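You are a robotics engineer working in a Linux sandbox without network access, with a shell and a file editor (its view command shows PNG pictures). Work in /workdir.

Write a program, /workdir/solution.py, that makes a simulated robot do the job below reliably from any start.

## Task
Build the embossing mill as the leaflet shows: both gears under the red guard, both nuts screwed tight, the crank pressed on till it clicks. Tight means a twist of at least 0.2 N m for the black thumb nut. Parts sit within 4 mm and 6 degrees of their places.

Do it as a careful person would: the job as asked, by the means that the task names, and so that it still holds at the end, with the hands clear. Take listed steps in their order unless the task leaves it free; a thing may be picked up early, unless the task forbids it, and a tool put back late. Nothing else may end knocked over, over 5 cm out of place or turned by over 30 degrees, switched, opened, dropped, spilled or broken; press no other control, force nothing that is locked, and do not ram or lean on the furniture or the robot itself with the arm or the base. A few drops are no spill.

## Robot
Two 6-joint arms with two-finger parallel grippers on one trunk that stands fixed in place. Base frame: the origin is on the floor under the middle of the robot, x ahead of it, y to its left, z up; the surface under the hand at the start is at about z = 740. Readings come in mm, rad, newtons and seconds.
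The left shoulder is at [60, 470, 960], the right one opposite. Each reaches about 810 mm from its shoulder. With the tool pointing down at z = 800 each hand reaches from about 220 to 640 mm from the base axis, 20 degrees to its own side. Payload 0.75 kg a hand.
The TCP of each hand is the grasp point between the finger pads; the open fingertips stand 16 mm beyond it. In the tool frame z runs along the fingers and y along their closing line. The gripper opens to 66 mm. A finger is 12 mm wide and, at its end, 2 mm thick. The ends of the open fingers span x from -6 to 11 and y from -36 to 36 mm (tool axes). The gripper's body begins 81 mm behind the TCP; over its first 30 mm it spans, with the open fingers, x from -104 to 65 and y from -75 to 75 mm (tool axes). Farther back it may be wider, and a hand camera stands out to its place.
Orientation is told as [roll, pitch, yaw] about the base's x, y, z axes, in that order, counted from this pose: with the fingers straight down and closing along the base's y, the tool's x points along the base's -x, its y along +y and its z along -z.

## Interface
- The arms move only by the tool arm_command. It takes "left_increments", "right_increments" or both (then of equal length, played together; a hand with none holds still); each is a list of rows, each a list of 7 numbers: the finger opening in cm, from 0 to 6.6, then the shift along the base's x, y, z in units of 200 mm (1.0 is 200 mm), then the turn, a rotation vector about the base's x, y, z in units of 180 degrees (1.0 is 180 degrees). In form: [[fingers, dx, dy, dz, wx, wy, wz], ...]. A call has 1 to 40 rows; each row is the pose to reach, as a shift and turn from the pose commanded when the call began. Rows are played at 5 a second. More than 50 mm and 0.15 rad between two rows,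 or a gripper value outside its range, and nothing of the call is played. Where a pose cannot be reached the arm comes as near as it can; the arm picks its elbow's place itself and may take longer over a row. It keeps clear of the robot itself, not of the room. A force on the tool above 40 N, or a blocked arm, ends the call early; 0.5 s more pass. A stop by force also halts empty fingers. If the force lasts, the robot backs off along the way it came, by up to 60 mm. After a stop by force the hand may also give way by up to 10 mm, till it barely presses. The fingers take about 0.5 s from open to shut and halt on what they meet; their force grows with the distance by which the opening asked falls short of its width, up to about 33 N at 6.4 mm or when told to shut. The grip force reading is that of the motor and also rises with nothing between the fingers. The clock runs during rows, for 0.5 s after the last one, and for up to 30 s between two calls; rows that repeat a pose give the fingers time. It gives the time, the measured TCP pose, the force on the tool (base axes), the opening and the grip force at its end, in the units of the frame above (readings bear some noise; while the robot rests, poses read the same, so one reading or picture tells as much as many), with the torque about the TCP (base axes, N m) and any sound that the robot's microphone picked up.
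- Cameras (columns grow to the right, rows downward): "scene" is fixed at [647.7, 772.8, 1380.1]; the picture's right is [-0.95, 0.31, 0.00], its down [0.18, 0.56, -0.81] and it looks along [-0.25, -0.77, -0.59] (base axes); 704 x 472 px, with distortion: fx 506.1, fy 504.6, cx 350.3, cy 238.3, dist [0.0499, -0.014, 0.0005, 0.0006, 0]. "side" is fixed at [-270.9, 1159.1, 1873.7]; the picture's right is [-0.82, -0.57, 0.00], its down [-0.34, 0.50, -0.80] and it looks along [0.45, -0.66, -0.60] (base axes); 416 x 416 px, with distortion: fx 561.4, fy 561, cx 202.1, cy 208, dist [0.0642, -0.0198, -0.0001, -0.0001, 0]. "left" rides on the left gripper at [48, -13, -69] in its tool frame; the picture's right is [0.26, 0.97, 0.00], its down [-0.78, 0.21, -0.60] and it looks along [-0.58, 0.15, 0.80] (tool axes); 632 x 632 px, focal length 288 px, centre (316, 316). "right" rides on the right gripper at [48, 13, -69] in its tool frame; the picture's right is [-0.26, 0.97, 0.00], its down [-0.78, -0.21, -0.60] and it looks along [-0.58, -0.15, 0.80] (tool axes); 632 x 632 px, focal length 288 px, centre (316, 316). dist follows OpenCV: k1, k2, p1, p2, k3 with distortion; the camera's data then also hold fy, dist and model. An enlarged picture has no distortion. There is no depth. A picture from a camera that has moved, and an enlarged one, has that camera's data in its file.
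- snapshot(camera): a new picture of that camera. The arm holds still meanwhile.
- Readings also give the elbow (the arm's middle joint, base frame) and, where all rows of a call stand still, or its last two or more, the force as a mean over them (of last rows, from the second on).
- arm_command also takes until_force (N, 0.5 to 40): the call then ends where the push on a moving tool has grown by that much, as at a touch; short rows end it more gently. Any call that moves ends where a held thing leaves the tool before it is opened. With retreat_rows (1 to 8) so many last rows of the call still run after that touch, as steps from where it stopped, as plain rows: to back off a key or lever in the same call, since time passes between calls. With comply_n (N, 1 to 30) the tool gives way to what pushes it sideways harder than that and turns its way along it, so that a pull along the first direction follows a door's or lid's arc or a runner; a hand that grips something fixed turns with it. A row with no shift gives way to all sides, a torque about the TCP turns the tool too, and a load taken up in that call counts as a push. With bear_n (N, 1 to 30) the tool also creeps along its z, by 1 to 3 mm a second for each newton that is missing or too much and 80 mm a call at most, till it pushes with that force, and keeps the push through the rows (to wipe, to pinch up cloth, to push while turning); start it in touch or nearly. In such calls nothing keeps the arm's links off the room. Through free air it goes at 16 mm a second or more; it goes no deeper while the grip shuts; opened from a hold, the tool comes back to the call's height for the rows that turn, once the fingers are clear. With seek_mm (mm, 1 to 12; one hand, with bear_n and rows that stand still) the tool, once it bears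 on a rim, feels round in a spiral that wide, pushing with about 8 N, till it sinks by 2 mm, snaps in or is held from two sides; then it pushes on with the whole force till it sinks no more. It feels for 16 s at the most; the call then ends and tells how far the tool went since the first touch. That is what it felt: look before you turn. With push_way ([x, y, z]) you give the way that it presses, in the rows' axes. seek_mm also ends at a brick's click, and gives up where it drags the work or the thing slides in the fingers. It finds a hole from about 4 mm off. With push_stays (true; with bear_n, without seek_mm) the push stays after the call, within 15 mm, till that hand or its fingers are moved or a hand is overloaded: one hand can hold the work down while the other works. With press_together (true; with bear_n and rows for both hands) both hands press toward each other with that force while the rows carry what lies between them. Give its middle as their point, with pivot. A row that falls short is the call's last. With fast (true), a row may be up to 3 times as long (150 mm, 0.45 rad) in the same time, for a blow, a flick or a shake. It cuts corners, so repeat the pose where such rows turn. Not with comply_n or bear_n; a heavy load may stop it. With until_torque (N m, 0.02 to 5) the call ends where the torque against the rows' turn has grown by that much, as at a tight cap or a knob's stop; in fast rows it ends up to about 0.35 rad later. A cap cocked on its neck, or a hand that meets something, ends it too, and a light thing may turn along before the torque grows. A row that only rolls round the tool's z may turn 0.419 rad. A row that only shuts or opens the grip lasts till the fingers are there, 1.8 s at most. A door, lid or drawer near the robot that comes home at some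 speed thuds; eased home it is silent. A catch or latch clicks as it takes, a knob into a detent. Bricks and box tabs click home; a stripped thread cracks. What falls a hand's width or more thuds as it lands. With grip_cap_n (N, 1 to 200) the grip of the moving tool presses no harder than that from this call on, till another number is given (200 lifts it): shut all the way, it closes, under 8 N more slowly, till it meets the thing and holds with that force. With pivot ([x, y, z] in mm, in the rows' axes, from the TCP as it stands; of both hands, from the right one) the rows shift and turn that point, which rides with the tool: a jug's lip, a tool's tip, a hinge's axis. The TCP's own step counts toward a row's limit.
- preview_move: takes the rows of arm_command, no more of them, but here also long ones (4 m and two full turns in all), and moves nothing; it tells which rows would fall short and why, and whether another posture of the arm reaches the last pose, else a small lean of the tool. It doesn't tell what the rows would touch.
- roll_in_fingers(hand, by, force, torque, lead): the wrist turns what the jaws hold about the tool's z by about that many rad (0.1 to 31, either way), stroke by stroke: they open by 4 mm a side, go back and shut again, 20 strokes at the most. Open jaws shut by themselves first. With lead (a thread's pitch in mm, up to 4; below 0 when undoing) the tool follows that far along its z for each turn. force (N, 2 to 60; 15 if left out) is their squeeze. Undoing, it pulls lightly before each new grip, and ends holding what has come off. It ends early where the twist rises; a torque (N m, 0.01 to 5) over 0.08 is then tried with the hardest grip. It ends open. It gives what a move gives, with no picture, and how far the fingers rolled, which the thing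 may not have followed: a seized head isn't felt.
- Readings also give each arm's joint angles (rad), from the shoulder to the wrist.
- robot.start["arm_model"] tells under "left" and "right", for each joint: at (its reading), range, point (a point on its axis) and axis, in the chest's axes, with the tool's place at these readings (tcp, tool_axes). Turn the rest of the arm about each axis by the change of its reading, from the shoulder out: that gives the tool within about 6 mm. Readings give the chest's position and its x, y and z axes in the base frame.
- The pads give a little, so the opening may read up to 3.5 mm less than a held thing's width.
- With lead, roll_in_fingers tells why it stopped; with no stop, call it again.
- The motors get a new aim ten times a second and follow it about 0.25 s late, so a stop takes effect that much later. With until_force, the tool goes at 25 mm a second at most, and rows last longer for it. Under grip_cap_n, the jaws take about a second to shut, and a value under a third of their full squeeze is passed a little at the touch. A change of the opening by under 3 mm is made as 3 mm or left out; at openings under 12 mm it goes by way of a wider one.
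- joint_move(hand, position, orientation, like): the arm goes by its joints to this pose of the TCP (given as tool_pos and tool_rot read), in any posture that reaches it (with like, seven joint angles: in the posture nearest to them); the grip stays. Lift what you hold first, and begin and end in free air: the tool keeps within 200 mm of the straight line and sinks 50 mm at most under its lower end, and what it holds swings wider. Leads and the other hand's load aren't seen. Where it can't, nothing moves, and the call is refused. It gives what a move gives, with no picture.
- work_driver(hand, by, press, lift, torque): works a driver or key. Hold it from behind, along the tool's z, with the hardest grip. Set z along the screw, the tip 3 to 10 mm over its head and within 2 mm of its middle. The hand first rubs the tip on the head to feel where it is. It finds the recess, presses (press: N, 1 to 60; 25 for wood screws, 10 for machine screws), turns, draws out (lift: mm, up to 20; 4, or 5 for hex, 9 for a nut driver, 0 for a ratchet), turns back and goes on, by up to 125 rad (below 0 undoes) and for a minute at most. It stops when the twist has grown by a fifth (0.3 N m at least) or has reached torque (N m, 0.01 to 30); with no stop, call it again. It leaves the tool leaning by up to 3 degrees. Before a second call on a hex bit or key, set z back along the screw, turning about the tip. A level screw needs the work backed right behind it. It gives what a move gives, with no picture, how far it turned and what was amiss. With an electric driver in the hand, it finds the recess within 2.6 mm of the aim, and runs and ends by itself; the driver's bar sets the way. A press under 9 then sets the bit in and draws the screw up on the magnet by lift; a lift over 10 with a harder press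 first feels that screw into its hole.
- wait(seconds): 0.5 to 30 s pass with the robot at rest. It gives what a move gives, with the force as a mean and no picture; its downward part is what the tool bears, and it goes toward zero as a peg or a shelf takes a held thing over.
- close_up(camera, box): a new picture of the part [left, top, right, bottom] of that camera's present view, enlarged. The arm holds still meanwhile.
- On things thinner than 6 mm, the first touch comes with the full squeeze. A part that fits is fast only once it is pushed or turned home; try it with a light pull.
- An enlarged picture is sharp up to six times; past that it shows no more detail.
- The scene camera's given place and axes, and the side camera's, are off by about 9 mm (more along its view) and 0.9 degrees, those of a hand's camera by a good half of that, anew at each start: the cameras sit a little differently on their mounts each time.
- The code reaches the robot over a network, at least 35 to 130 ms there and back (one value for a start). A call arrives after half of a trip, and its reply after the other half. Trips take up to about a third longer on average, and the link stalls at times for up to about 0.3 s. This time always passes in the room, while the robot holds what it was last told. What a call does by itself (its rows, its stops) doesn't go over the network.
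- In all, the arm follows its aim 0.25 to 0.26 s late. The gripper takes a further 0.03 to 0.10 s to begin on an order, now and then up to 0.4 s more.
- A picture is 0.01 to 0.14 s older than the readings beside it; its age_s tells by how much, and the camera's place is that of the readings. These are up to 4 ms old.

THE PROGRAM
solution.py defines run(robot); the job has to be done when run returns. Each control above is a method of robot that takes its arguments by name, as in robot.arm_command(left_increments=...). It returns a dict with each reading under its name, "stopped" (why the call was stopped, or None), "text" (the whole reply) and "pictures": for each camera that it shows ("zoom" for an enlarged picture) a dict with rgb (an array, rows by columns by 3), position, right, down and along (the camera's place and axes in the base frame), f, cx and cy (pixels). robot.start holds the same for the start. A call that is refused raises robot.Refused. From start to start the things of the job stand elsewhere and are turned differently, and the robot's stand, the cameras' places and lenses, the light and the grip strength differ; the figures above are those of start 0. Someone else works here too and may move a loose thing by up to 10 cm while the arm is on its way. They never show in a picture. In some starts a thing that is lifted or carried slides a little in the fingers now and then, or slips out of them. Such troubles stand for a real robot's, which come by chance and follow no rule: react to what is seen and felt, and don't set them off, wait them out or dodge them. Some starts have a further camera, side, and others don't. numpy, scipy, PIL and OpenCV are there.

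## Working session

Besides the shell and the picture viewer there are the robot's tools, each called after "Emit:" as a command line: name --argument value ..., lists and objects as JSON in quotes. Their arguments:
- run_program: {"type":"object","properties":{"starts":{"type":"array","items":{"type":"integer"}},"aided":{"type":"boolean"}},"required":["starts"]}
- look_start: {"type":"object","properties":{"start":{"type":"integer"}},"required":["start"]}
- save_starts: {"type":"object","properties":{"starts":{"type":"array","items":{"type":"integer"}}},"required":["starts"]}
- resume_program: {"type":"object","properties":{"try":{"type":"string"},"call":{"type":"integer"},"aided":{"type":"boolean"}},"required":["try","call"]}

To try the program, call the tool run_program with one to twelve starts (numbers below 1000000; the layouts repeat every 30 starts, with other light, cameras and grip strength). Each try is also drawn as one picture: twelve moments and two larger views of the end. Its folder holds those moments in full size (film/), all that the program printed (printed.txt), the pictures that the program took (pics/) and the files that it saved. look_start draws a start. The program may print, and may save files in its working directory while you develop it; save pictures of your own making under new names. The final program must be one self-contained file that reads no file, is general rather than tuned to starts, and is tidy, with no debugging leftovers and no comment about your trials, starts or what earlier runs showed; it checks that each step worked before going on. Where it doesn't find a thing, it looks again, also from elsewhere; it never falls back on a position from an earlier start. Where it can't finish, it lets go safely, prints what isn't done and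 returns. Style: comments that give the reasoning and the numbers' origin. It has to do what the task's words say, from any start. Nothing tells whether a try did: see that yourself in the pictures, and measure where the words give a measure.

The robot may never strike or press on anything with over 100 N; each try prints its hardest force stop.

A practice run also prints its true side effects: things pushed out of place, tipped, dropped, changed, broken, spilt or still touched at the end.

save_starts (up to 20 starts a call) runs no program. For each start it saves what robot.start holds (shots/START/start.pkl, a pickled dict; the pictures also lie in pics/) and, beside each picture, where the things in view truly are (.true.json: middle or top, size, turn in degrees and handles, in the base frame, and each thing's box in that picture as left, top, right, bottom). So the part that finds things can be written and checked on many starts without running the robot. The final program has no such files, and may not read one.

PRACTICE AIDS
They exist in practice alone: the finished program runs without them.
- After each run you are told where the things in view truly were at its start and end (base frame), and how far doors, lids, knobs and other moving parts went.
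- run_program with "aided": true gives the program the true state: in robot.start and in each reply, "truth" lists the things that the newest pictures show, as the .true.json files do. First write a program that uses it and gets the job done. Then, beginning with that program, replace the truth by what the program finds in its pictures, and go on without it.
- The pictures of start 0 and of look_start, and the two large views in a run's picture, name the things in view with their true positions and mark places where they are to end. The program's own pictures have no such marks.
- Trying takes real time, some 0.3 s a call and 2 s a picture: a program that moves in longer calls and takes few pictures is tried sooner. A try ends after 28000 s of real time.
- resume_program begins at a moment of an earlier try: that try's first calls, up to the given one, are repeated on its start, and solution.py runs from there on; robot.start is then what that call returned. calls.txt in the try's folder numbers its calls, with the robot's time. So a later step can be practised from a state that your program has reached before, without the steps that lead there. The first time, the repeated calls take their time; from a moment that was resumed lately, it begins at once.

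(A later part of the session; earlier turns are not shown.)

```bash
cd /workdir && cat src/f_calibration.py src/g_kinds.py src/h_room.py
```

```text
# ----------------------------------------------------------------------------------------
# Looking through a hand camera, and learning from what it shows where the hands truly are.
# ----------------------------------------------------------------------------------------

class View(Picture):
    """A hand camera's picture, with the joint readings and the opening when it was taken."""

    def __init__(self, arm, data):
        super().__init__(data['rgb'], data['f'], data['cx'], data['cy'])
        self.arm, self.gap = arm, arm.gap
        self.q = arm.inverse(camera_pose(data) @ inv(arm.told_mount))
        self.q[5] = arm.q[5] + wrap(self.q[5] - arm.q[5])

    def camera(self, errors=None):
        return self.arm.tool(self.q, errors) @ self.arm.mount

    def fingers(self):
        """The fingers as things that hide others."""
        back = inv(self.arm.mount)
        return [(FINGERS[side], back @ pose((0, side * self.gap / 2, 0)), 1.0) for side in (1, -1)]


def whole_view(arm):
    return View(arm, arm.robot.snapshot(camera=arm.name)['pictures'][arm.name])


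def close_view(arm, points, margin_mm):
    """An enlarged picture of these points of the room and `margin_mm` round them."""
    wide = arm.robot.start['pictures'][arm.name]
    size = wide['rgb'].shape[0]
    P = apply(inv(arm.tool() @ arm.mount), points)
    depth = np.maximum(P[:, 2:], 30.0)
    uv = (P[:, :2] / depth * wide['f'] + size / 2).clip(0, size)
    low, high = uv.min(0), uv.max(0)
    half = np.clip((high - low).max() / 2 + margin_mm * wide['f'] / depth.mean(), size / 12, size / 2 - 1)
    centre = ((low + high) / 2).clip(half, size - half)
    box = [int(round(v)) for v in (*(centre - half), *(centre + half))]
    return View(arm, arm.robot.close_up(camera=arm.name, box=box)['pictures']['zoom'])


def find_mount(arm, view):
    """Finds where the camera sits on the hand from the edges of the open fingers."""
    told = inv(arm.told_mount)
    guesses = [shifted(told, (x, y, z)) for z in range(-18, 19, 3) for x in (-8, 0, 8) for y in (-8, 0, 8)]
    fits = [fit_edges(FINGER_EDGES, T, view, told, spread(6, 0.6), reach_mm=2)
            for _, T in search(FINGER_EDGES, guesses, view, 5, keep=4)]
    best = max(fits, key=lambda fit: fit.score)
    arm.mount = inv(best.T)
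    return best.score


class Calibration:
    """A Kalman filter over both arms' reading errors and the base's place on the table.

    Every picture of the base tells the camera's pose relative to it, so the base serves as the
    calibration target; its being flat on the table fixes the height and the lean.
    """

    def __init__(self, arms):
        self.arms = arms
        self.place = np.zeros(3)        # the base's x, y and heading
        self.cov = np.diag(np.r_[READING_ERRORS, READING_ERRORS, 100, 100, 1] ** 2)

    def base(self, place=None):
        x, y, heading = self.place if place is None else place
        return pose((x, y, TABLE_Z), rot_z(heading))

    def loosen(self, mm, deg):
        """The base may have been moved by about this much."""
        self.cov[22:, 22:] += np.diag(np.array([mm, mm, deg * DEG]) ** 2)

    def expect(self, view):
        """Where the base should show, how that depends on the state, and the encoders' noise."""
        arm = view.arm
        own = np.r_[np.arange(11) + 11 * self.arms.index(arm), 22, 23, 24]

        def seen(x):
            return inv(view.camera(x[:11])) @ self.base(x[11:])

        x = np.r_[arm.errors, self.place]
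        T = seen(x)
        H = np.zeros((6, 25))
        H[:, own] = np.array([change(T, seen(x + step)) for step in 1e-5 * np.eye(14)]).T / 1e-5
        joints = H[:, own[:6]]
        return T, H, joints @ joints.T * ENCODER_NOISE ** 2 + spread(0.15, 0.04)

    def learn(self, view, fit):
        """Takes in a fit of the base. Gives how surprising it was (about 6 is normal)."""
        start = np.r_[self.arms[0].errors, self.arms[1].errors, self.place]
        x, surprise = start, None
        for _ in range(3):
            T, H, noise = self.expect(view)
            miss = change(T, fit.T) + H @ (x - start)
            weight = np.linalg.inv(H @ self.cov @ H.T + noise + np.linalg.inv(fit.info + 1e-9 * np.eye(6)))
            gain = self.cov @ H.T @ weight
            x, surprise = start + gain @ miss, float(miss @ weight @ miss)
            self.arms[0].errors, self.arms[1].errors, self.place = x[:11], x[11:22], x[22:]
        self.cov = self.cov - gain @ H @ self.cov
        # The links also bend a little with the posture, so old pictures must count for less.
        joints = np.arange(6) + 11 * self.arms.index(view.arm)
        self.cov[joints, joints] += 0.0005 ** 2
        self.cov = (self.cov + self.cov.T) / 2
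        return surprise

    def fit_base(self, view, blockers, doubt=0.0):
        """The best fit of the base near where the filter expects it, or `doubt` mm farther."""
        T, H, noise = self.expect(view)
        cov = H @ self.cov @ H.T + noise + spread(doubt / 2, doubt / 6)
        shape = SHAPES['base']
        mm, turn = np.sqrt(np.trace(cov[:3, :3])), np.sqrt(T[:3, 2] @ cov[3:, 3:] @ T[:3, 2])
        guesses = [T]
        if mm > 2.5 or turn > 1.5 * DEG:
            n = int(min(2.5 * turn, np.pi) / (4 * DEG))
            guesses = [nudge(T, np.r_[unit(T[:3, 3]) * z, T[:3, 2] * a * 4 * DEG])
                       for a in range(-n, n + 1) for z in ((-10, 0, 10) if mm > 8 else (0,))]
            guesses = [G for _, G in search(shape, guesses, view, min(3 * mm, 60), blockers)] or [T]
        loose = 4 * cov + spread(1.0, 0.5)
        fits = [fit_edges(shape, G, view, T, loose, blockers, reach_mm=np.clip(mm, 2, 5)) for G in guesses]
        best = max(fits, key=lambda fit: fit.score)
        return best if best.score > 0.55 or doubt else self.fit_base(view, blockers, 12.0)
# ----------------------------------------------------------------------------------------
# How each kind of part can be gripped, how it can lie, and where it belongs.
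# ----------------------------------------------------------------------------------------

X, Y = np.eye(3)[:2]
FINGER_SKIN = {side: shape.skin for side, shape in FINGERS.items()}
PALM_SKIN = PALM.skin[np.unique(np.floor(PALM.skin / 11), axis=0, return_index=True)[1]]
# The room that each point of the hand is to keep: none at the tips, 6 mm from the palm on.
HAND_SLACK = (0.06 * (TIP_Z - np.vstack([FINGER_SKIN[1], FINGER_SKIN[-1], PALM_SKIN])[:, 2]) - 1).clip(0, 6)


def hand_points(gap):
    return np.vstack([FINGER_SKIN[1] + Y * gap / 2, FINGER_SKIN[-1] - Y * gap / 2, PALM_SKIN])


def pinches(line, point, width, depth, cost=0.0, low=False, tip_x=TIP_X, sides=32):
    """Grips that close along `line` on `point`, the tips `depth` beyond it, from every side.

    On a `low` part, slanting grips go less deep, for a corner of the tips then hangs lower.
    """
    first = unit(np.cross(line, Y if abs(line[1]) < 1e-6 else X if abs(line[0]) < 1e-6 else UP))
    grips = []
    for k in range(sides):
        along = rot_exp(line * 2 * np.pi * k / sides) @ first
        tips = point + along * (depth - 5 * low * abs(np.sin(4 * np.pi * k / sides)))
        for y in (line, -line):
            R = np.c_[np.cross(y, along), y, along]
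            grips.append((pose(tips - R @ (tip_x, 0, TIP_Z), R), width, cost))
    return grips


def across(axis, point, width, depth, lean, count):
    """Grips across a round body, leaning along its axis by `lean` degrees at the most."""
    lines = [rot_exp(axis * np.pi * k / count) @ Y for k in range(count)]
    return [grip for line in lines for grip in pinches(line, point, width, depth)
            if abs(grip[0][:3, 2] @ axis) <= np.sin(lean * DEG)]


def spins(axis, count):
    return [rot_exp(axis * 2 * np.pi * k / count) for k in range(count)]


def leaning(axis, side, degrees):
    """The way down in the frame of a part that has toppled about `axis`."""
    return rot_exp(axis * side * degrees * DEG) @ -UP


class Kind:
    """grips: tool poses in the part's frame; turns: those that leave it looking the same;
    rests: the ways down in which it can lie; stands: those in which it can be put down."""

    def __init__(self, name, weight, grips, turns, rests, stands):
        self.name, self.shape, self.weight = name, SHAPES[name], weight
        self.turns, self.rests, self.stands = turns, rests, stands
        grips = [(G, width, cost) for G, width, cost in grips
                 if self.shape.distance(apply(G, hand_points(width + 4))).min() > 0.8]
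        self.grips = np.array([G for G, _, _ in grips])
        self.widths = np.array([width for _, width, _ in grips])
        self.costs = np.array([cost for _, _, cost in grips])

    def resting(self, down, heading=0.0, at=(0, 0, 0)):
        """Its pose when it lies on a level face at `at`, with the middle over that point."""
        other = X if abs(down[0]) < 0.7 else Y
        x = unit(other - down * (other @ down))
        R = rot_z(heading) @ np.array([x, np.cross(x, down), -down])
        offset = -R @ self.shape.middle
        offset[2] = (self.shape.corners @ down).max()
        return pose(offset + at, R)


def bearing(name, weight, heights, turns, rests):
    """Held by the flanges' faces for fitting; across their edges only to be turned over."""
    grips = [g for z in heights for g in pinches(X, UP * z, 20.8, 1.0, low=name == 'bronze')]
    grips += [g for z in heights[:1] for g in pinches(Y, UP * z, 30.0, 5.0, 0.5, low=True)]
    return Kind(name, weight, grips, turns, rests, rests)


def roller(name, weight, balance):
    return Kind(name, weight, across(X, X * balance, 30.0, 7.0, 35, 12), spins(X, 24), [-UP], [])


def guard():
    grips = [g for z, cost in ((88, 0.0), (78, 0.3)) for g in pinches(Y, np.array([-2.0, 0, z]), 50.0, 3.0, cost)]
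    grips += pinches(Y, np.array([0.0, 0, 52]), 50.0, 3.0, 0.3)
    grips += [g for y in (-19, 19) for z in (60, 80) for g in pinches(X, np.array([0.0, y, z]), 18.8, 3.0, 0.5)]
    return Kind('guard', 0.4, grips, [np.eye(3)], [-UP, -X, X, Y, UP], [-UP, -X, X])


def feed_table():
    grips = [g for y, cost in ((0, 0.0), (-10, 0.1), (10, 0.1), (-16, 0.3), (16, 0.3))
             for g in pinches(X, np.array([0, y, 56.4]), 58.0, 4.5, cost)]
    grips += [g for x in (0, -12, 12) for g in pinches(Y, np.array([x, 0, 56.4]), 44.0, 4.5, 0.1)]
    grips += pinches(Y, UP * 35, 13.5, 3.0, 0.2) + pinches(X, UP * 35, 23.3, 3.0, 0.2)
    # Toppled, it lies on an edge of its top and the end of its stem.
    return Kind('table', 1.0, grips, spins(UP, 2), [-UP, leaning(X, 1, 73.9), leaning(Y, 1, 71.8), UP], [-UP])


def nut():
    """Its axis is kept on the tool's, so that the wrist can turn it."""
    grips = [g for k in range(6) for g in pinches(rot_z(k * np.pi / 6) @ Y, UP * 0, 25.6, 2.5, low=True)]
    return Kind('nut', 0.2, grips, spins(UP, 12), [-UP, UP, X], [-UP, X])


KINDS = {kind.name: kind for kind in (
    Kind('base', 0.0, [g for x in (-POST_X, POST_X) for g in pinches(Y, np.array([x, 0, 42]), 47.8, 0.0)]
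         + [g for x in (-POST_X, POST_X) for y in (-15, 15) for g in pinches(X, np.array([x, y, 30]), 13.4, 0.0, 0.3)],
         [np.eye(3)], [-UP], []),
    bearing('bronze', 0.5, (-3.0,), spins(UP, 2), [-UP, X, Y, UP]),
    bearing('spacer', 0.2, (5.5, -5.5), spins(UP, 2) + [rot_x(np.pi), rot_y(np.pi)], [-UP, X, Y]),
    bearing('white', 0.1, (2.0,), spins(UP, 2), [-UP, X, Y, UP]),
    roller('steel', 4.0, -6.0),
    roller('brass', 4.0, -4.0),
    Kind('plate', 1.0, [g for x in (0, -15, 15, -28, 28) for g in pinches(Y, X * x, 50.0, 4.0, (x / 30) ** 2)],
         spins(UP, 2), [-UP], [-UP]),
    nut(), guard(), feed_table(),
    Kind('crank', 0.6, across(X, X * 7.0, 20.0, 6.0, 35, 12), spins(X, 24), [Y, -Y], [Y, -Y]),
)}


class Seat:
    """A part's place in the mill. It goes in against `way`, and can first touch `rise` out.

    It is let go `early` where the fingers would otherwise meet the roller below. A part with a
    `foot` (half its size along x and y) stands in a socket, and is brought in from outside.
    """

    def __init__(self, kind, position, rise, way=UP, early=0.0, foot=None):
        self.kind, self.T = KINDS[kind], pose(position)
        self.rise, self.way, self.early, self.foot = rise, way, early, foot
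        self.outward = unit(np.multiply(position, (1, 1, 0))) * (foot is not None)
        self.outset = way * (rise + 25) + 30 * self.outward
        self.thing = None


def leaflet():
    """The leaflet's steps 2 to 11. The heights are the slot's floor plus the bearings below."""
    ends = (POST_X, -POST_X)
    steel, brass = SLOT_FLOOR + 14, SLOT_FLOOR + 45
    plate = POST_TOP + 8
    return ([Seat('bronze', (x, 0, steel - 7), POST_TOP - SLOT_FLOOR) for x in ends]
            + [Seat('steel', (0, 0, steel), POST_TOP - steel + 6)]
            + [Seat('spacer', (x, 0, steel + 15.5), POST_TOP - steel) for x in ends]
            + [Seat('brass', (0, 0, brass), POST_TOP - brass + 6)]
            + [Seat('white', (x, 0, brass + 9), POST_TOP - brass, early=7.0) for x in ends]
            + [Seat('plate', (0, 0, POST_TOP + 4), STUD_TOP - POST_TOP)]
            + [Seat('nut', (x, np.sign(x) * STUD_Y, plate + 7), STUD_TOP - plate) for x in ends]
            + [Seat('guard', (-66.35, 0, SOCKET_FLOOR), DECK_Z - SOCKET_FLOOR, foot=(9.4, 25.0))]
            + [Seat('table', (0, y, SOCKET_FLOOR), DECK_Z - SOCKET_FLOOR, foot=(11.6, 6.75))
               for y in (49.95, -49.95)]
            + [Seat('crank', (61, 0, brass), 12.0, way=X)])
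# ----------------------------------------------------------------------------------------
# The room: where things are, and how the hands keep clear of them.
# ----------------------------------------------------------------------------------------

STAND_X, STAND_Z = 175.0, 845.0     # the robot's own stand juts out over the table this far
BACK_X, SIDE_Y = 820.0, 640.0       # beyond these stand the leaflet's top, walls and shelves
MAT_Z = TABLE_Z + 8
FAR = 20.0                          # clearances above this are all the same to us


class Thing:
    """A part or a fixture; `cov` is how well its pose is known."""

    def __init__(self, shape, T, kind=None, cov=None):
        self.shape, self.T, self.kind, self.cov = shape, T, kind, cov
        self.fitted = None          # its pose in the mill's frame, once it is in the mill

    def centre(self):
        return apply(self.T, self.shape.middle)

    def corners(self):
        return apply(self.T, self.shape.corners)


def furniture_clearance(P):
    x, y, z = P[..., 0], P[..., 1], P[..., 2]
    return np.minimum(np.minimum(z - TABLE_Z, np.maximum(x - STAND_X, z - STAND_Z)),
                      np.minimum(BACK_X - x, np.maximum(SIDE_Y - abs(y), z - 1000)))


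def clearance(points, slack, things):
    """The least room between these points (less each one's slack) and the things or furniture."""
    least = min((furniture_clearance(points) - slack).min(), FAR)
    low, high = points.min(0) - FAR, points.max(0) + FAR
    for thing in things:
        centre, shape = thing.centre(), thing.shape
        if norm(centre - centre.clip(low, high)) < shape.radius:
            P = apply(inv(thing.T), points)
            near = (np.maximum(shape.low - P, P - shape.high).max(1) < least + slack)
            if near.any():
                least = min(least, (shape.distance(P[near]) - slack[near]).min())
    return float(least)


def hand_clearance(T, gap, things):
    return clearance(apply(T, hand_points(gap)), HAND_SLACK, things)


def arm_clearance(arm, q, things):
    """Of the hand, the forearm (35 mm thick each way) and what the hand holds."""
    T = arm.tool(q)
    elbow, wrist = arm.frames(q)[2][2:4]
    points = [apply(T, hand_points(arm.gap)), np.linspace(elbow, wrist, 12)]
    if arm.held:
        points.append(apply(T @ arm.hold, arm.held.shape.skin))
    slack = np.r_[HAND_SLACK, [35.0] * 12, np.zeros(len(points[-1]) if arm.held else 0)]
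    return clearance(np.vstack(points), slack, [thing for thing in things if thing is not arm.held])


def raised(q, angle):
    """The shoulder lifts the hand, and the wrist keeps it level as far as its range goes."""
    return q + np.array([0, -angle, 0, 0, min(angle * np.cos(q[3]), max(2.05 - q[4], 0)), 0])


def route(arm, goal, things):
    """Joint readings to go through on the way to `goal`: the lowest way that keeps clear."""
    ends = [arm_clearance(arm, q, things) for q in (arm.q, goal)]
    ways = []
    for first, last in ((0, 0), (0.1, 0.1), (0.2, 0.2), (0.35, 0.35), (0.5, 0.5)):
        top = max(arm.tool(raised(q, a))[2, 3] for q, a in ((arm.q, first), (goal, last)))
        # Both ends go up to the same height, about 450 mm for each radian of the shoulder.
        stops = [raised(q, max(a, (top - arm.tool(q)[2, 3]) / 450 * (a > 0))) for q, a in ((arm.q, first), (goal, last))]
        stops = [arm.q, goal] if first == 0 else [arm.q, *stops, goal]
        short = 0.0
        for a, b in zip(stops, stops[1:]):
            for t in np.linspace(0, 1, int(4 * arm.row_size(a, b)) + 2)[1:]:
                q = a + (b - a) * t
                near = [end + 12 * arm.row_size(q, e) - 1 for end, e in zip(ends, (arm.q, goal))]
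                short = max(short, min(FAR - 2, *near) - arm_clearance(arm, q, things))
        if short <= 0:
            return stops[1:]
        ways.append((short, stops[1:]))
    return min(ways, key=lambda way: way[0])[1]


class Ground:
    """The table from above, in cells of 2 mm: how far each is from the nearest thing."""

    CELL, CORNER = 2.0, np.array([100.0, -650.0])

    def __init__(self, things):
        free = np.ones((400, 650), np.uint8)
        for thing in things:
            cells = ((thing.corners()[:, :2] - self.CORNER) / self.CELL).round().astype(np.int32)
            cv2.fillConvexPoly(free, cv2.convexHull(cells[:, ::-1].copy()), 0)
        self.distances = cv2.distanceTransform(free, cv2.DIST_L2, 5) * self.CELL

    def room(self, xy):
        cells = ((xy - self.CORNER) / self.CELL).round().astype(int).clip(0, np.array(self.distances.shape) - 1)
        return self.distances[cells[..., 0], cells[..., 1]]
```

```bash
cd /workdir && cat src/i_planning.py src/j_seeing.py src/k_dragging.py
```

```text
# ----------------------------------------------------------------------------------------
# Choosing grips. A part goes straight to its seat if one grip serves at both ends; if not, it
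# is put down on the way, nearer or turned over, and gripped anew. Costs are in units of risk,
# weighed by judgement: one more grip counts 2.
# ----------------------------------------------------------------------------------------

REGRIP = 2.0
BACK_OFF = 30.0         # the last stretch before a grip is straight along the fingers
HAND_HULL = np.vstack([FINGERS[side].corners + Y * side * 20 for side in (1, -1)] + [PALM.corners])


def strain(arm, T):
    """The cost of working with the tool at these poses; infinite where it cannot."""
    q = np.nan_to_num(arm.solve(T))
    tilt = np.arccos((-T[..., 2, 2]).clip(-1, 1))
    # Near full stretch the elbow (bent 1.15 rad at 540 mm, 0.45 at 600) hardly steers the hand.
    cost = 6 * (1.15 - q[..., 2]).clip(0, None) ** 2 + 1.2 * tilt ** 2 + 0.1 * q[..., 3] ** 2 + 0.01 * q[..., 5] ** 2
    fine = (((q > arm.low + 0.1) & (q < arm.high - 0.1)).all(-1) & (q[..., 2] > 0.42) & (q[..., 2] < 2.6)
            & (q[..., 4] > 0.25) & (abs(q[..., 3]) < 1.7) & (tilt < 58 * DEG))
    hull = HAND_HULL @ np.swapaxes(T[fine][:, :3, :3], 1, 2) + T[fine][:, None, :3, 3]
    fine[fine] = furniture_clearance(hull).min(1, initial=FAR) > 0
    return np.where(fine, cost, np.inf)


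def lifted(T, d):
    T = T.copy()
    T[..., :3, 3] += d
    return T


def crowding(room):
    """The cost of passing things by so little; the hand's place is good to about 1.5 mm."""
    return np.inf if room < 0.5 else 0.12 * max(4.5 - room, 0) ** 2


def best_opening(T, width, things):
    """(cost, opening) for coming in to a grip: wide is surer, unless it is crowded."""
    options = []
    for spare, cost in ((14, 0.0), (7, 0.4)):
        gap = min(width + spare, FULL_GAP)
        room = hand_clearance(T, gap, things)
        for back in (12, BACK_OFF) if room > 0.5 else ():
            room = min(room, hand_clearance(shifted(T, -back * T[:3, 2]), gap, things))
        options.append((cost + crowding(room), gap))
        if options[0][0] < 0.4:
            break
    return min(options)


def pick_costs(arm, kind, T, things):
    tools = T @ kind.grips
    costs = np.maximum(strain(arm, tools), strain(arm, lifted(tools, UP * 40))) + kind.costs
    costs[np.isinf(strain(arm, lifted(tools, -BACK_OFF * tools[:, :3, 2])))] = np.inf
    for g in np.flatnonzero(costs < np.inf):
        costs[g] += best_opening(tools[g], kind.widths[g], things)[0]
    return costs


def seat_costs(arm, seat, base, things):
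    """For each grip the least cost of fitting the part, and the part's pose in the mill for it."""
    kind = seat.kind
    goals = np.array([seat.T @ pose(R=R) for R in kind.turns])
    out = base[:3, :3] @ seat.way
    tools = lifted((base @ goals)[:, None] @ kind.grips, out * seat.early)
    costs = 1.5 * np.maximum(strain(arm, tools), strain(arm, lifted(tools, base[:3, :3] @ seat.outset - out * seat.early)))
    if kind.name == 'nut':
        costs[tools[..., 2, 2] > -0.999] = np.inf
    if seat.foot:
        # From outside, the camera sees down the part's side, and so where its foot is.
        sight = unit(apply_each(tools, arm.mount[:3, 3]) - (base @ seat.T)[:3, 3])
        costs += 3 * (0.35 - sight @ base[:3, :3] @ seat.outward).clip(0, None)
    known = {}
    for s, g in np.argwhere(costs < np.inf):
        key = tuple(tools[s, g].round(2).ravel())
        if key not in known:
            known[key] = crowding(hand_clearance(tools[s, g], kind.widths[g] + 5, things) + 1)
        costs[s, g] += known[key] + kind.costs[g]
    return costs.min(0), goals[costs.argmin(0)]


def free_spots(arms, things, radius):
    """Bare places on the table for a part: a few for each arm, and one that both can reach."""
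    ground = Ground(things)
    grid = np.stack(np.meshgrid(np.arange(250, 560, 10.0), np.arange(-450, 451, 10.0)), -1).reshape(-1, 2)
    room = ground.room(grid)
    grid, room = grid[room > radius + 12], room[room > radius + 12]
    reach = [np.linalg.norm(grid - arm.shoulder[:2], axis=1) for arm in arms]
    spots = []
    for miss, count in [(abs(r - 400) / 4, 4) for r in reach] + [(np.maximum(*reach), 1)]:
        merit = np.minimum(room, 110) - miss
        for _ in range(count if len(grid) else 0):
            spots.append(grid[merit.argmax()])
            merit = np.where(np.linalg.norm(grid - spots[-1], axis=1) < 70, -np.inf, merit)
    return spots


class Step:
    """Which arm takes the part by which grip, and the pose to bring it to."""

    def __init__(self, cost, arm, grip, goal, final):
        self.cost, self.arm, self.grip, self.goal, self.final = cost, arm, grip, goal, final


def plan(arms, thing, seat, base, things, keep_free=()):
    """The first step of the cheapest way to its seat (without one: to a free spot), or None."""
    kind, others = thing.kind, [other for other in things if other is not thing]
    picks = np.array([pick_costs(arm, kind, thing.T, others) for arm in arms])
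    best = None
    if seat:
        ends, goals = map(np.array, zip(*[seat_costs(arm, seat, base, others) for arm in arms]))
        a, g = np.unravel_index((picks + ends).argmin(), picks.shape)
        best = Step(picks[a, g] + ends[a, g], arms[a], g, goals[a, g], True)
    places = [kind.resting(down, k * np.pi / 8, (*spot, TABLE_Z))
              for spot in free_spots(arms, others + list(keep_free), kind.shape.radius)
              for down in kind.stands for k in range(16)]
    if places and not (best and best.cost < REGRIP + 0.5):
        tools = np.array(places)[:, None] @ kind.grips
        stages = np.array([np.maximum(strain(arm, tools), strain(arm, lifted(tools, UP * 40))) for arm in arms]) + kind.costs
        checked = np.zeros(stages.shape, bool)
        for _ in range(300):
            # Backward from the seat: the cost of all that is left once the part lies at each place.
            left, chains = ends if seat else np.zeros_like(picks), []
            for _ in range(3 if seat else 1):
                onward = stages + left[:, None]
                lying = onward.min((0, 2)) + REGRIP
                chains.append((onward, stages + lying[:, None]))
                left = chains[-1][1].min(1)
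            totals = np.array([picks + down.min(1) for _, down in chains])
            k, a, g = np.unravel_index(totals.argmin(), totals.shape)
            if not totals[k, a, g] < (best.cost if best else np.inf):
                break
            step = Step(totals[k, a, g], arms[a], g, places[chains[k][1][a, :, g].argmin()], False)
            used = []
            for onward, down in chains[k::-1]:
                p = down[a, :, g].argmin()
                used.append((a, p, g))
                a, g = np.unravel_index(onward[:, p].argmin(), picks.shape)
                used.append((a, p, g))
            # Room for the hand takes long to work out, so only the grips of this series get it.
            hoped = step.cost
            for a, p, g in {index for index in used if not checked[index]}:
                extra = best_opening(tools[p, g], kind.widths[g], others)[0]
                checked[a, p, g] = True
                stages[a, p, g] += extra
                step.cost += extra
            best = step if not best or step.cost < best.cost else best
            if best.cost < hoped + 0.4:
                break
    return best if best and best.cost < np.inf else None
# ----------------------------------------------------------------------------------------
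# Finding a part's pose in the hand cameras' pictures.
# ----------------------------------------------------------------------------------------

GOOD_FIT = 0.42     # true fits score 0.6 to 0.9, false ones stay under 0.45
SCATTER = np.random.default_rng(0).standard_normal((30, 6))


def screens(view, target, things):
    """The fingers and the other things that may hide some of `target`, in the camera's frame."""
    back = inv(view.camera())
    aim = apply(back, target.centre())
    found = view.fingers()
    for thing in things:
        at = apply(back, thing.centre())
        nearest = aim * np.clip(at @ aim / (aim @ aim), 0, 1)
        if thing is not target and norm(at - nearest) < thing.shape.radius + target.shape.radius:
            found.append((thing.shape, back @ thing.T, 0.3))
    return found


def refine(shape, T, cov, camera, view, blockers, slide=0.0):
    """Improves a pose and its covariance by one picture, taken from `camera` in the same frame.

    With `slide` the shape is also sought that many mm to the sides, turned as `cov` allows.
    Gives (score, pose, cov).
    """
    back = inv(camera)
    R = turned(back[:3, :3])
    prior, cov = back @ T, R @ cov @ R.T
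    held = np.linalg.inv(cov)
    starts = [prior]
    if slide:
        guesses = [prior] + [nudge(prior, d) for d in SCATTER @ np.linalg.cholesky(cov).T]
        starts += [S for _, S in search(shape, guesses, view, slide, blockers, keep=4)]

    def merit(fit):
        d = change(prior, fit.T)
        return fit.score - 0.002 * d @ held @ d

    fit = max((fit_edges(shape, S, view, prior, cov, blockers, 2.0) for S in starts), key=merit)
    # Highlights and shadows make false edges close to the true ones, so a poor fit is shaken.
    for d in SCATTER[:12] @ np.linalg.cholesky(cov).T / 2:
        if slide and 0.25 < fit.score < 0.62:
            fit = max(fit, fit_edges(shape, nudge(fit.T, d), view, prior, cov, blockers, 1.2), key=merit)
    return fit.score, camera @ fit.T, R.T @ np.linalg.inv(held + fit.info) @ R


def lying_poses(kind, at, rests):
    """The part lying in each of these ways at the point `at`, at every heading that differs."""
    poses = []
    for down in rests:
        same = sum(R @ down @ down > 0.99 for R in kind.turns)
        count = 1 if same > 2 else (24 if kind.shape.radius < 35 else 48) // same
        poses += [kind.resting(down, 2 * np.pi * k / count / same, at) for k in range(count)]
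    return poses


def find(kind, view, at, reach_mm, blockers, rests=None):
    """Seeks a part in any of its ways of lying, with its middle near the point `at`."""
    camera, shape = view.camera(), kind.shape
    ray = unit(at - camera[:3, 3])
    best = (0.0, None, None)
    for rank, down in enumerate(rests or kind.rests):
        guesses = []
        for T in lying_poses(kind, (0, 0, TABLE_Z + 5), [down]):
            middle = apply(T, shape.middle)
            guesses.append(inv(camera) @ shifted(T, at + ray * (middle[2] - at[2]) / ray[2] - middle))
        for _, S in search(shape, guesses, view, reach_mm, blockers, keep=2):
            score, T, cov = refine(shape, camera @ S, spread((4, 4, 6), (3, 3, 4)), camera, view, blockers, 5.0)
            best = max(best, (score - 0.03 * (rank > 0), T, cov), key=lambda result: result[0])
    return best
# ----------------------------------------------------------------------------------------
# The base is too heavy to lift, and mostly stands beyond where a hand can work from straight
# above. So it is first slid to a place that both arms reach, with the crank's end to the right.
# Pulled by a post it swings round like a trailer, so pulls at the two ends also turn it.
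# ----------------------------------------------------------------------------------------

WORKPLACE = np.array([290.0, 20.0, -90 * DEG])
FOOT_MIDDLE, FOOT_SPREAD = np.array([-8.0, 0.0]), 80.0      # of its friction, fitted to pulls
DRAG_N = 13.0
FOOTPRINT = rounded((-84, 64), (-72, 72), 8.3)
FOOTPRINT = np.vstack([FOOTPRINT[::2]] + [np.linspace(a, b, 8)[1:-1] for a, b in
                                          zip(FOOTPRINT[4::5], np.roll(FOOTPRINT, -5, 0)[::5])])


def flat_turn(points, heading):
    c, s = np.cos(heading), np.sin(heading)
    return np.stack([c * points[..., 0] - s * points[..., 1], s * points[..., 0] + c * points[..., 1]], -1)


def dragged(place, pin, step):
    """The base's place (x, y, heading) after its point `pin` has been pulled by a short step."""
    lever = flat_turn(pin - FOOT_MIDDLE, place[..., 2])
    turn = (lever[..., 0] * step[..., 1] - lever[..., 1] * step[..., 0]) / (FOOT_SPREAD ** 2 + (lever ** 2).sum(-1))
    at = place[..., :2] + flat_turn(pin, place[..., 2]) + step
    heading = place[..., 2] + turn
    return np.concatenate([at - flat_turn(pin, heading), heading[..., None]], -1)


def misplacement(place):
    """In mm of pulling still to do: a radian of turning takes about 200."""
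    return (np.linalg.norm(place[..., :2] - WORKPLACE[:2], axis=-1) + 200 * abs(wrap(place[..., 2] - WORKPLACE[2])))


def plan_pulls(place, arms, ground):
    """First pulls (pin, step, count of steps) of the best series, found by a beam search."""
    pins = np.repeat([(POST_X, 0.0), (-POST_X, 0.0)], 24, 0)
    steps = np.tile(circle(10.0, sides=24), (2, 1))
    shoulders = np.array([arm.shoulder[:2] for arm in arms])

    def room(places):
        return ground.room(places[..., None, :2] + flat_turn(FOOTPRINT, places[..., None, 2])).min(-1)

    def reach(places):
        at = places[..., :2] + flat_turn(pins, places[..., 2])
        return np.linalg.norm(at[..., None, :] - shoulders, axis=-1)

    beam, paid, firsts, series = place[None], np.zeros(1), None, []
    for _ in range(7):
        places = np.repeat(beam[:, None], 48, 1)
        allowed, cost = reach(places) < 715, np.repeat(paid[:, None], 48, 1) + 12
        least = np.minimum(room(beam), 8)[:, None] - 1
        found = []
        for count in range(1, 23):
            places = dragged(places, pins, steps)
            spare, far = room(places), reach(places)
            allowed &= (far < 715) & ((spare >= least) & (places[..., 0] > 262))[..., None]
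            cost = cost + 0.5 + 0.3 * (18 - spare).clip(0, None) + 0.03 * (far.min(-1) - 590).clip(0, None)
            parent, pull = np.nonzero(allowed.any(-1))
            first = pull * 100 + count if firsts is None else firsts[parent]
            found.append((places[parent, pull], cost[parent, pull], first))
        places, cost, first = (np.concatenate(column) for column in zip(*found))
        if not len(cost):
            break
        merit = cost + misplacement(places)
        order = np.argsort(merit)
        cells = np.c_[places[order, :2] / 25, wrap(places[order, 2]) / 0.2].round()
        order = order[np.sort(np.unique(cells, axis=0, return_index=True)[1])][:60]
        beam, paid, firsts = places[order], cost[order], first[order]
        series += zip(paid + 2 * misplacement(beam), misplacement(beam), firsts)
    return [(left, pins[first // 100], steps[first // 100], first % 100) for _, left, first in sorted(series)]
```

```bash
cd /workdir && cat src/l_hands.py src/m_fitting.py
```

```text
# ----------------------------------------------------------------------------------------
# Getting about, looking, picking up and putting down.
# ----------------------------------------------------------------------------------------

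class Setback(Exception):
    """A step did not work out; the job looks again and plans anew."""


def backed(T, mm):
    return shifted(T, -mm * T[:3, 2])


class Hands:
    def __init__(self, robot):
        self.robot = robot
        self.arms = [Arm(robot, 'left'), Arm(robot, 'right')]
        self.calibration = Calibration(self.arms)
        self.base = Thing(SHAPES['base'], self.calibration.base(), KINDS['base'])
        self.things = []
        self.busy = None            # the arm that is not parked

    def others(self, thing):
        return [other for other in self.things if other is not thing]

    def parking(self, arm):
        """High over its own side, out of the other arm's way."""
        return pose((330, -400 * arm.sign, 1080), DOWN)

    def park(self):
        if self.busy:
            arm, self.busy = self.busy, None
            arm.swing(route(arm, arm.inverse(self.parking(arm)), self.things), fast=True)

    def travel(self, arm, T):
        if self.busy is not arm:
            self.park()
            arm.jump(arm.inverse(self.parking(arm)))    # a stop of either hand resets both commands
        self.busy = arm
        goal = arm.solve(T)
        if np.isnan(goal).any():
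            raise Setback('out of reach')
        stopped = arm.swing(route(arm, goal, self.things), fast=not arm.held)
        note('travel', change(arm.tool(), T)[:3], (arm.q - goal) * 1000, stopped or '')
        if stopped:
            raise Setback(stopped)

    # --- looking ---

    def viewpoints(self, point, distance, arms, avoid=None):
        """(arm, tool pose) for looking at a point, best first; not along the way `avoid`."""
        options = []
        for arm in arms:
            heading = np.arctan2(*(point - arm.shoulder)[1::-1])
            for tilt, side, roll, far in itertools.product((0, 0.25, 0.5, 0.75), (-0.8, 0, 0.8), (-1.5, 0, 1.5), (1, 1.3, 1.7)):
                R = rot_z(heading + side) @ rot_y(-tilt) @ rot_z(roll) @ DOWN
                # Seen nearly along the tool's axis, a thing shows clear of the fingers.
                way = R @ unit((-0.1, 0, 1))
                T = pose(point - way * distance * far - R @ arm.mount[:3, 3], R)
                cost = 3 * (far - 1) + 3 * abs(np.arccos(-way[2]) - 0.5) + 0.3 * abs(roll) + 0.5 * (arm is not self.busy)
                options.append((cost + (0 if avoid is None else 30 * max(way @ avoid - 0.85, 0)), arm, T))
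        costs = [cost + 0.5 * strain(arm, T[None])[0] for cost, arm, T in options]
        for k in np.argsort(costs)[:np.isfinite(costs).sum()]:
            _, arm, T = options[k]
            eye = apply(T, arm.mount[:3, 3])
            sight = np.linspace(eye, point + 45 * unit(eye - point), 30)
            if hand_clearance(T, FULL_GAP, self.things) > 15 and clearance(sight, np.zeros(30), self.things) > 6:
                yield arm, T

    def in_the_way(self, view, thing):
        if view.arm.held:
            view.arm.held.T = view.arm.tool(view.q) @ view.arm.hold
        return screens(view, thing, self.things)

    def see_base(self, arm):
        view = close_view(arm, self.base.corners(), 20)
        fit = self.calibration.fit_base(view, self.in_the_way(view, self.base))
        note('base', round(fit.score, 2), fit.count, show=(view, self.base.shape, fit.T))
        if fit.score < GOOD_FIT:
            return False
        surprise = self.calibration.learn(view, fit)
        note('   surprise', surprise, self.calibration.place * (1, 1, 1 / DEG))
        self.base.T = self.calibration.base()
        for thing in self.things:
            if thing.fitted is not None:
                thing.T = self.base.T @ thing.fitted
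        return True

    def see(self, arm, thing, slide):
        """Looks at a thing that should be about where it was. Gives how far off it is, or None."""
        view = close_view(arm, thing.corners(), slide + 8)
        cov = thing.cov + spread(0.4 * slide, 0.5 * slide)
        score, T, cov = refine(thing.shape, thing.T, cov, view.camera(), view, self.in_the_way(view, thing), slide)
        note('see', thing.kind.name, round(score, 2), change(thing.T, T)[:3], change(thing.T, T)[3:] / DEG, T[:3, 3],
             show=(view, thing.shape, inv(view.camera()) @ T))
        if score < GOOD_FIT:
            return None
        moved = np.linalg.norm(apply(T, thing.shape.corners) - thing.corners(), axis=1).max()
        thing.T, thing.cov = T, cov
        return moved

    def see_held(self, arm, view=None, slide=3.0):
        """Measures how the part sits in the fingers."""
        thing = arm.held
        view = view or close_view(arm, apply(arm.tool() @ arm.hold, thing.shape.corners), 8)
        # Between the fingers it can slide and swing, but hardly go sideways.
        pinch = carry(arm.hold[:3, 3] - (TIP_X, 0, TIP_Z - 2))
        cov = pinch @ spread((2, 0.4, 2), (1.5, 5, 1.5)) @ pinch.T
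        score, hold, _ = refine(thing.shape, arm.hold, cov, arm.mount, view, self.in_the_way(view, thing), slide)
        note('held', round(score, 2), change(arm.hold, hold)[:3], change(arm.hold, hold)[3:] / DEG, arm.gap,
             show=(view, thing.shape, inv(arm.mount) @ hold))
        if score >= GOOD_FIT:
            arm.hold = hold
        return score >= GOOD_FIT

    # --- gripping ---

    def approach(self, arm, thing, g):
        """Brings the open hand to a little before the grip."""
        T, others = thing.T @ thing.kind.grips[g], self.others(thing)
        arm.opening = best_opening(T, thing.kind.widths[g], others)[1]
        for back in (75, 50, BACK_OFF):
            start = backed(T, back)
            if np.isfinite(strain(arm, start[None])[0]) and all(
                    hand_clearance(backed(T, b), arm.opening, others) > 3 for b in range(back, 30, -15)):
                break
        self.travel(arm, start)

    def close_on(self, arm, thing, g):
        width = thing.kind.widths[g]
        arm.settle(thing.T @ thing.kind.grips[g], 2.5)
        arm.grip(0)
        note('gap', arm.gap, width)
        if not width - 4.5 < arm.gap < width + 3.5:
            arm.grip(min(width + 12, FULL_GAP))
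            self.withdraw(arm)
            raise Setback('the fingers did not close on it')

    def pick(self, arm, thing, g):
        G = thing.kind.grips[g]
        self.approach(arm, thing, g)
        moved = self.see(arm, thing, 8)
        if moved is None or moved > 15:
            raise Setback('it is not where it was')
        arm.follow(arm.line(backed(thing.T @ G, 16)))
        moved = self.see(arm, thing, 3)
        if moved is None or moved > 5:
            self.withdraw(arm)
            raise Setback('it is not where it was')
        self.close_on(arm, thing, g)
        # Shutting centres the part and squares it to the fingers; the rest of the miss stays.
        miss = change(inv(G), inv(arm.tool()) @ thing.T)
        arm.held, arm.hold = thing, nudge(inv(G), miss * (1, 0, 1, 0, 1, 0))
        arm.follow(arm.line(shifted(arm.tool(), UP * 40)))
        if not self.see_held(arm):
            raise Setback('it is not in the fingers')

    def withdraw(self, arm, mm=45.0):
        """Draws the open hand back along its fingers, or as much of that as it can."""
        for way in (backed(arm.tool(), mm), shifted(arm.tool(), UP * mm)):
            path = arm.line(way)
            if not np.isnan(path).any():
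                return arm.follow(path, hold=0)
        return arm.swing([raised(arm.q, mm / 500)])

    def let_go(self, arm, spare=7.0):
        thing = arm.held
        thing.T, thing.cov = arm.tool() @ arm.hold, spread(2, 4)
        arm.held = None
        arm.grip(min(arm.gap + spare, FULL_GAP))

    def put_down(self, arm, place):
        thing = arm.held
        self.travel(arm, shifted(place, UP * 35) @ inv(arm.hold))
        if not self.see_held(arm):
            raise Setback('it is not in the fingers')
        arm.follow(arm.line(shifted(place, UP * 8) @ inv(arm.hold)), hold=0)
        arm.follow(arm.line(shifted(place, -UP * 1.5) @ inv(arm.hold), 3.0))
        self.let_go(arm, 10)
        self.withdraw(arm)
        if self.see(arm, thing, 5) is None:
            raise Setback('it did not stay as it was put')

    # --- sliding the base ---

    def pull(self, pin, step, count):
        """Makes one pull, or as much of it as a hand can follow. False if none can begin it."""
        kind, others = self.base.kind, self.others(self.base)
        near = np.flatnonzero(abs(apply_each(kind.grips, (TIP_X, 0, TIP_Z))[:, 0] - pin[0]) < 5)
        pins = apply_each(kind.grips[near], (TIP_X, 0, TIP_Z))[:, :2]
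        places = [np.tile(self.calibration.place, (len(near), 1))]
        for _ in range(count):
            places.append(dragged(places[-1], pins, step))
        tools = np.array([[self.calibration.base(p) for p in row] for row in places]) @ kind.grips[near]
        options = []
        for arm in self.arms:
            costs = strain(arm, tools)
            costs[0] += strain(arm, lifted(tools[0], -50 * tools[0, :, :3, 2]))
            costs[1:][abs(np.diff(arm.solve(tools)[..., 5], axis=0)) > 1] = np.inf
            costs = np.maximum.accumulate(costs)
            for k, n in enumerate(np.isfinite(costs).sum(0) - 1):
                if n >= min(count, 3):
                    options.append((costs[n, k] + kind.costs[near[k]] + 0.4 * (count - n), arm, k, n))
        for _, arm, k, n in sorted(options, key=lambda option: option[0]):
            if min(hand_clearance(T, 60, others) for T in tools[:n + 1:2, k]) > 4:
                break
        else:
            return False
        g = near[k]
        note('pull', arm.name, pin, step, count, n, kind.widths[g], np.arccos(-tools[0, k, 2, 2]) / DEG)
        arm.opening = min(kind.widths[g] + 16, FULL_GAP)
        start = next(T for T in (backed(tools[0, k], mm) for mm in (85, 70, 50)) if np.isfinite(strain(arm, T[None])[0]))
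        self.travel(arm, start)
        if not self.see_base(arm):
            raise Setback('the base is not where it was')
        arm.follow(arm.line(backed(self.base.T @ kind.grips[g], 10)), hold=0)
        self.close_on(arm, self.base, g)
        for first in range(0, n, 5):
            places = [self.calibration.place]
            for _ in range(min(5, n - first)):
                places.append(dragged(places[-1], pins[k], step))
            path = arm.solve(np.array([self.calibration.base(p) for p in places[1:]]) @ kind.grips[g])
            if np.isnan(path).any() or abs(path[:, 5] - arm.q[5]).max() > 1:
                break
            arm.resistance = np.r_[-DRAG_N * unit(step), 0]
            stopped = arm.follow(path, hold=1)
            T = arm.tool() @ inv(kind.grips[g])
            note('  pulled', change(arm.tool(), arm.tool(path[-1]))[:3], arm.force, arm.gap, places[-1] * (1, 1, 1 / DEG), stopped or '')
            self.calibration.place = np.r_[T[:2, 3], places[-1][2] + wrap(np.arctan2(T[1, 0], T[0, 0]) - places[-1][2])]
            self.calibration.loosen(4, 4)
            self.base.T = self.calibration.base()
            if not self.see_base(arm) or stopped or arm.gap < kind.widths[g] - 4:
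                break
        arm.resistance = np.zeros(3)
        arm.follow([arm.q], hold=0)
        arm.grip(min(kind.widths[g] + 16, FULL_GAP))
        self.withdraw(arm, 80)
        self.calibration.loosen(2, 2)
        if not self.see_base(arm):
            raise Setback('the base is not where it was')
        return True
# ----------------------------------------------------------------------------------------
# Fitting a held part. One picture shows both the part and the mill, so their relative pose is
# known to about 0.2 mm. The arm itself lands within 1 to 2 mm; what is left of that is taken
# up by the parts' chamfers or by feeling round.
# ----------------------------------------------------------------------------------------

class Fitting:
    """Heights count from the seat, against the way in which the part goes in."""

    def __init__(self, hands, arm, seat, goal):
        self.hands, self.arm, self.seat, self.goal = hands, arm, seat, goal
        self.thing = arm.held
        hands.travel(arm, hands.base.T @ shifted(goal, seat.outset) @ inv(arm.hold))
        if not hands.see_held(arm):
            raise Setback('it is not in the fingers')
        if not hands.see_base(arm):
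            raise Setback('the base is not where it was')
        self.mill = hands.base.T        # as this hand's readings have it just here
        self.part = shifted(goal, seat.outset)
        self.height = seat.rise + 25

    def tool(self, part):
        return self.mill @ part @ inv(self.arm.hold)

    def move(self, parts):
        """Takes the part through these poses in the mill."""
        return self.arm.follow(self.arm.solve(np.array([self.tool(part) for part in parts])))

    def go(self, *heights):
        return self.move([shifted(self.goal, self.seat.way * h) for h in heights])

    def measure(self, tag=''):
        """Sees where the part is in the mill. Gives its height."""
        hands, arm, seat, B = self.hands, self.arm, self.seat, self.hands.base.T
        shape = self.thing.shape
        front = shape.corners[shape.corners @ seat.way < shape.low @ seat.way + 20]
        entry = apply(B @ shifted(self.goal, seat.way * seat.rise), front)
        view = close_view(arm, np.vstack([entry, apply(arm.tool() @ arm.hold, shape.corners)]), 18)
        if not (hands.see_held(arm, view, 0) or hands.see_held(arm, view)):
            raise Setback('it is not in the fingers')
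        lever = carry(B[:3, 3] - entry.mean(0))
        score, mill, _ = refine(hands.base.shape, B, lever @ spread(1.2, 0.25) @ lever.T, view.camera(), view,
                                hands.in_the_way(view, hands.base))
        note('local', score, apply(mill @ inv(B), entry.mean(0)) - entry.mean(0), show=(view, hands.base.shape, inv(view.camera()) @ mill))
        self.mill = mill if score > GOOD_FIT else B
        self.part = inv(self.mill) @ arm.tool() @ arm.hold
        off = change(self.goal, self.part)
        self.height = off[:3] @ seat.way
        self.aside = off[:3] - self.height * seat.way
        note('  ' + tag, self.aside, 'over entry', self.height - seat.rise, 'left', self.height, off[3:] / DEG, arm.force)
        return self.height

    def press(self, newtons, seek_mm=None):
        """Pushes along the way in; with `seek_mm` it also feels round for the opening."""
        arm = self.arm
        rows = [[arm.opening / 10, 0, 0, 0, 0, 0, 0]] * (2 if seek_mm else 15)
        options = {'seek_mm': seek_mm} if seek_mm else {}
        t, T = Counted.clock, arm.tool()
        reply = arm.read(arm.robot.arm_command(**{arm.name + '_increments': rows}, bear_n=newtons,
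                                               push_way=list(-self.hands.base.T[:3, :3] @ self.seat.way), **options))
        note('  FEEL', newtons, seek_mm, 'took', Counted.clock - t, change(T, arm.tool())[:3], change(T, arm.tool())[3:] / DEG, arm.force, arm.gap, said(reply))
        arm.rest()
        return reply

    def hover(self, play):
        """Steps anew, from just outside the rim, till the part is lined up within `play`."""
        rim = self.seat.rise
        for tries in range(8):
            first = np.clip(self.height + 1.5, rim + 5, rim + 15)
            self.go(first, *np.linspace(first, rim + 3.5, 4))
            self.measure('HOVER')
            if abs(self.aside).max() < play * (1 + tries / 6) and self.height > rim + 0.5:
                return

    def enter(self, depth, play):
        """Gets the part `depth` past the rim at which it first can touch."""
        rim = self.seat.rise
        for tries in range(6):
            self.hover(play)
            self.go(*np.arange(self.height - 1.5, rim - depth - 3, -1.5))
            if self.measure('DOWN') < rim - depth:
                return
            if tries % 2 and self.seat.kind.name != 'nut':
                self.press(4, 2)
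                if self.measure('FELT') < rim - depth:
                    return
        self.go(rim + 25)
        raise Setback('it does not go in')

    def tip_in(self):
        """The sockets have sharp rims and only 0.3 mm of play. So the part is leaned till one
        corner of its foot hangs 4 mm lower than the next, that corner is dipped in and drawn into
        the socket's own, and the part is stood up as it sinks. This forgives 2.5 mm each way."""
        arm, seat, hands = self.arm, self.seat, self.hands
        foot = np.r_[seat.foot, 0]

        def leaned(side, share, inward, height):
            corner = seat.T[:3, 3] + foot * (seat.outward + side)
            # Beyond 13 degrees the foot would be wider than the socket.
            turn = sum(np.cross(UP, way) * min(2 / abs(foot @ way), 13 * DEG) * part
                       for way, part in ((seat.outward, share), (side, share ** 2)))
            at = corner + UP * (seat.rise + height) - inward * (seat.outward + side)
            return pose(at, rot_exp(turn)) @ pose(-corner) @ self.goal

        def cost(side):
            T = self.tool(leaned(side, 1, 0, 0))
            return strain(arm, T[None])[0] + crowding(hand_clearance(T, arm.gap, hands.others(self.thing)))

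        side = min((np.cross(UP, seat.outward) * s for s in (1, -1)), key=cost)
        note('side', side, cost(side), cost(-side))
        for _ in range(5):
            start, end = self.part, leaned(side, 1, 2.5, 10)
            self.move([nudge(start, change(start, end) * t + np.r_[UP * 20 * t * (1 - t), 0, 0, 0]) for t in np.arange(1, 7) / 6]
                      + [leaned(side, 1, 2.5, h) for h in (7, 5)])
            self.measure('LEANED')
            note('     corner', change(leaned(side, 1, 2.5, 5), self.part)[:3])
            self.move([leaned(side, *step) for step in (
                (1, 2.5, 3), (1, 2.5, 1), (1, 2.5, -1), (1, 2.5, -2.5), (1, 0.5, -3), (1, -1.5, -3.5), (1, -3.5, -4),
                (1, -3.5, -5), (0.8, -3.5, -5.5), (0.6, -3, -6.5), (0.45, -2, -7.5), (0.3, -1, -8))])
            if self.measure('TIPPED') < seat.rise - 3:
                self.move([leaned(side, *step) for step in ((0.2, 0, -9), (0.1, 0, -11), (0, 0, -12), (0, 0, -13.5))])
                self.measure('STOOD')
                return
        self.go(seat.rise + 25)
        raise Setback('it does not go in')

    def lower(self, height):
        """Slides it on, a little farther than `height`, since the arm is soft."""
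        self.go(*np.linspace(self.height, height - 2, int(abs(self.height - height) / 6) + 3)[1:])
        return self.measure('LOWERED') < height + 1.5
```

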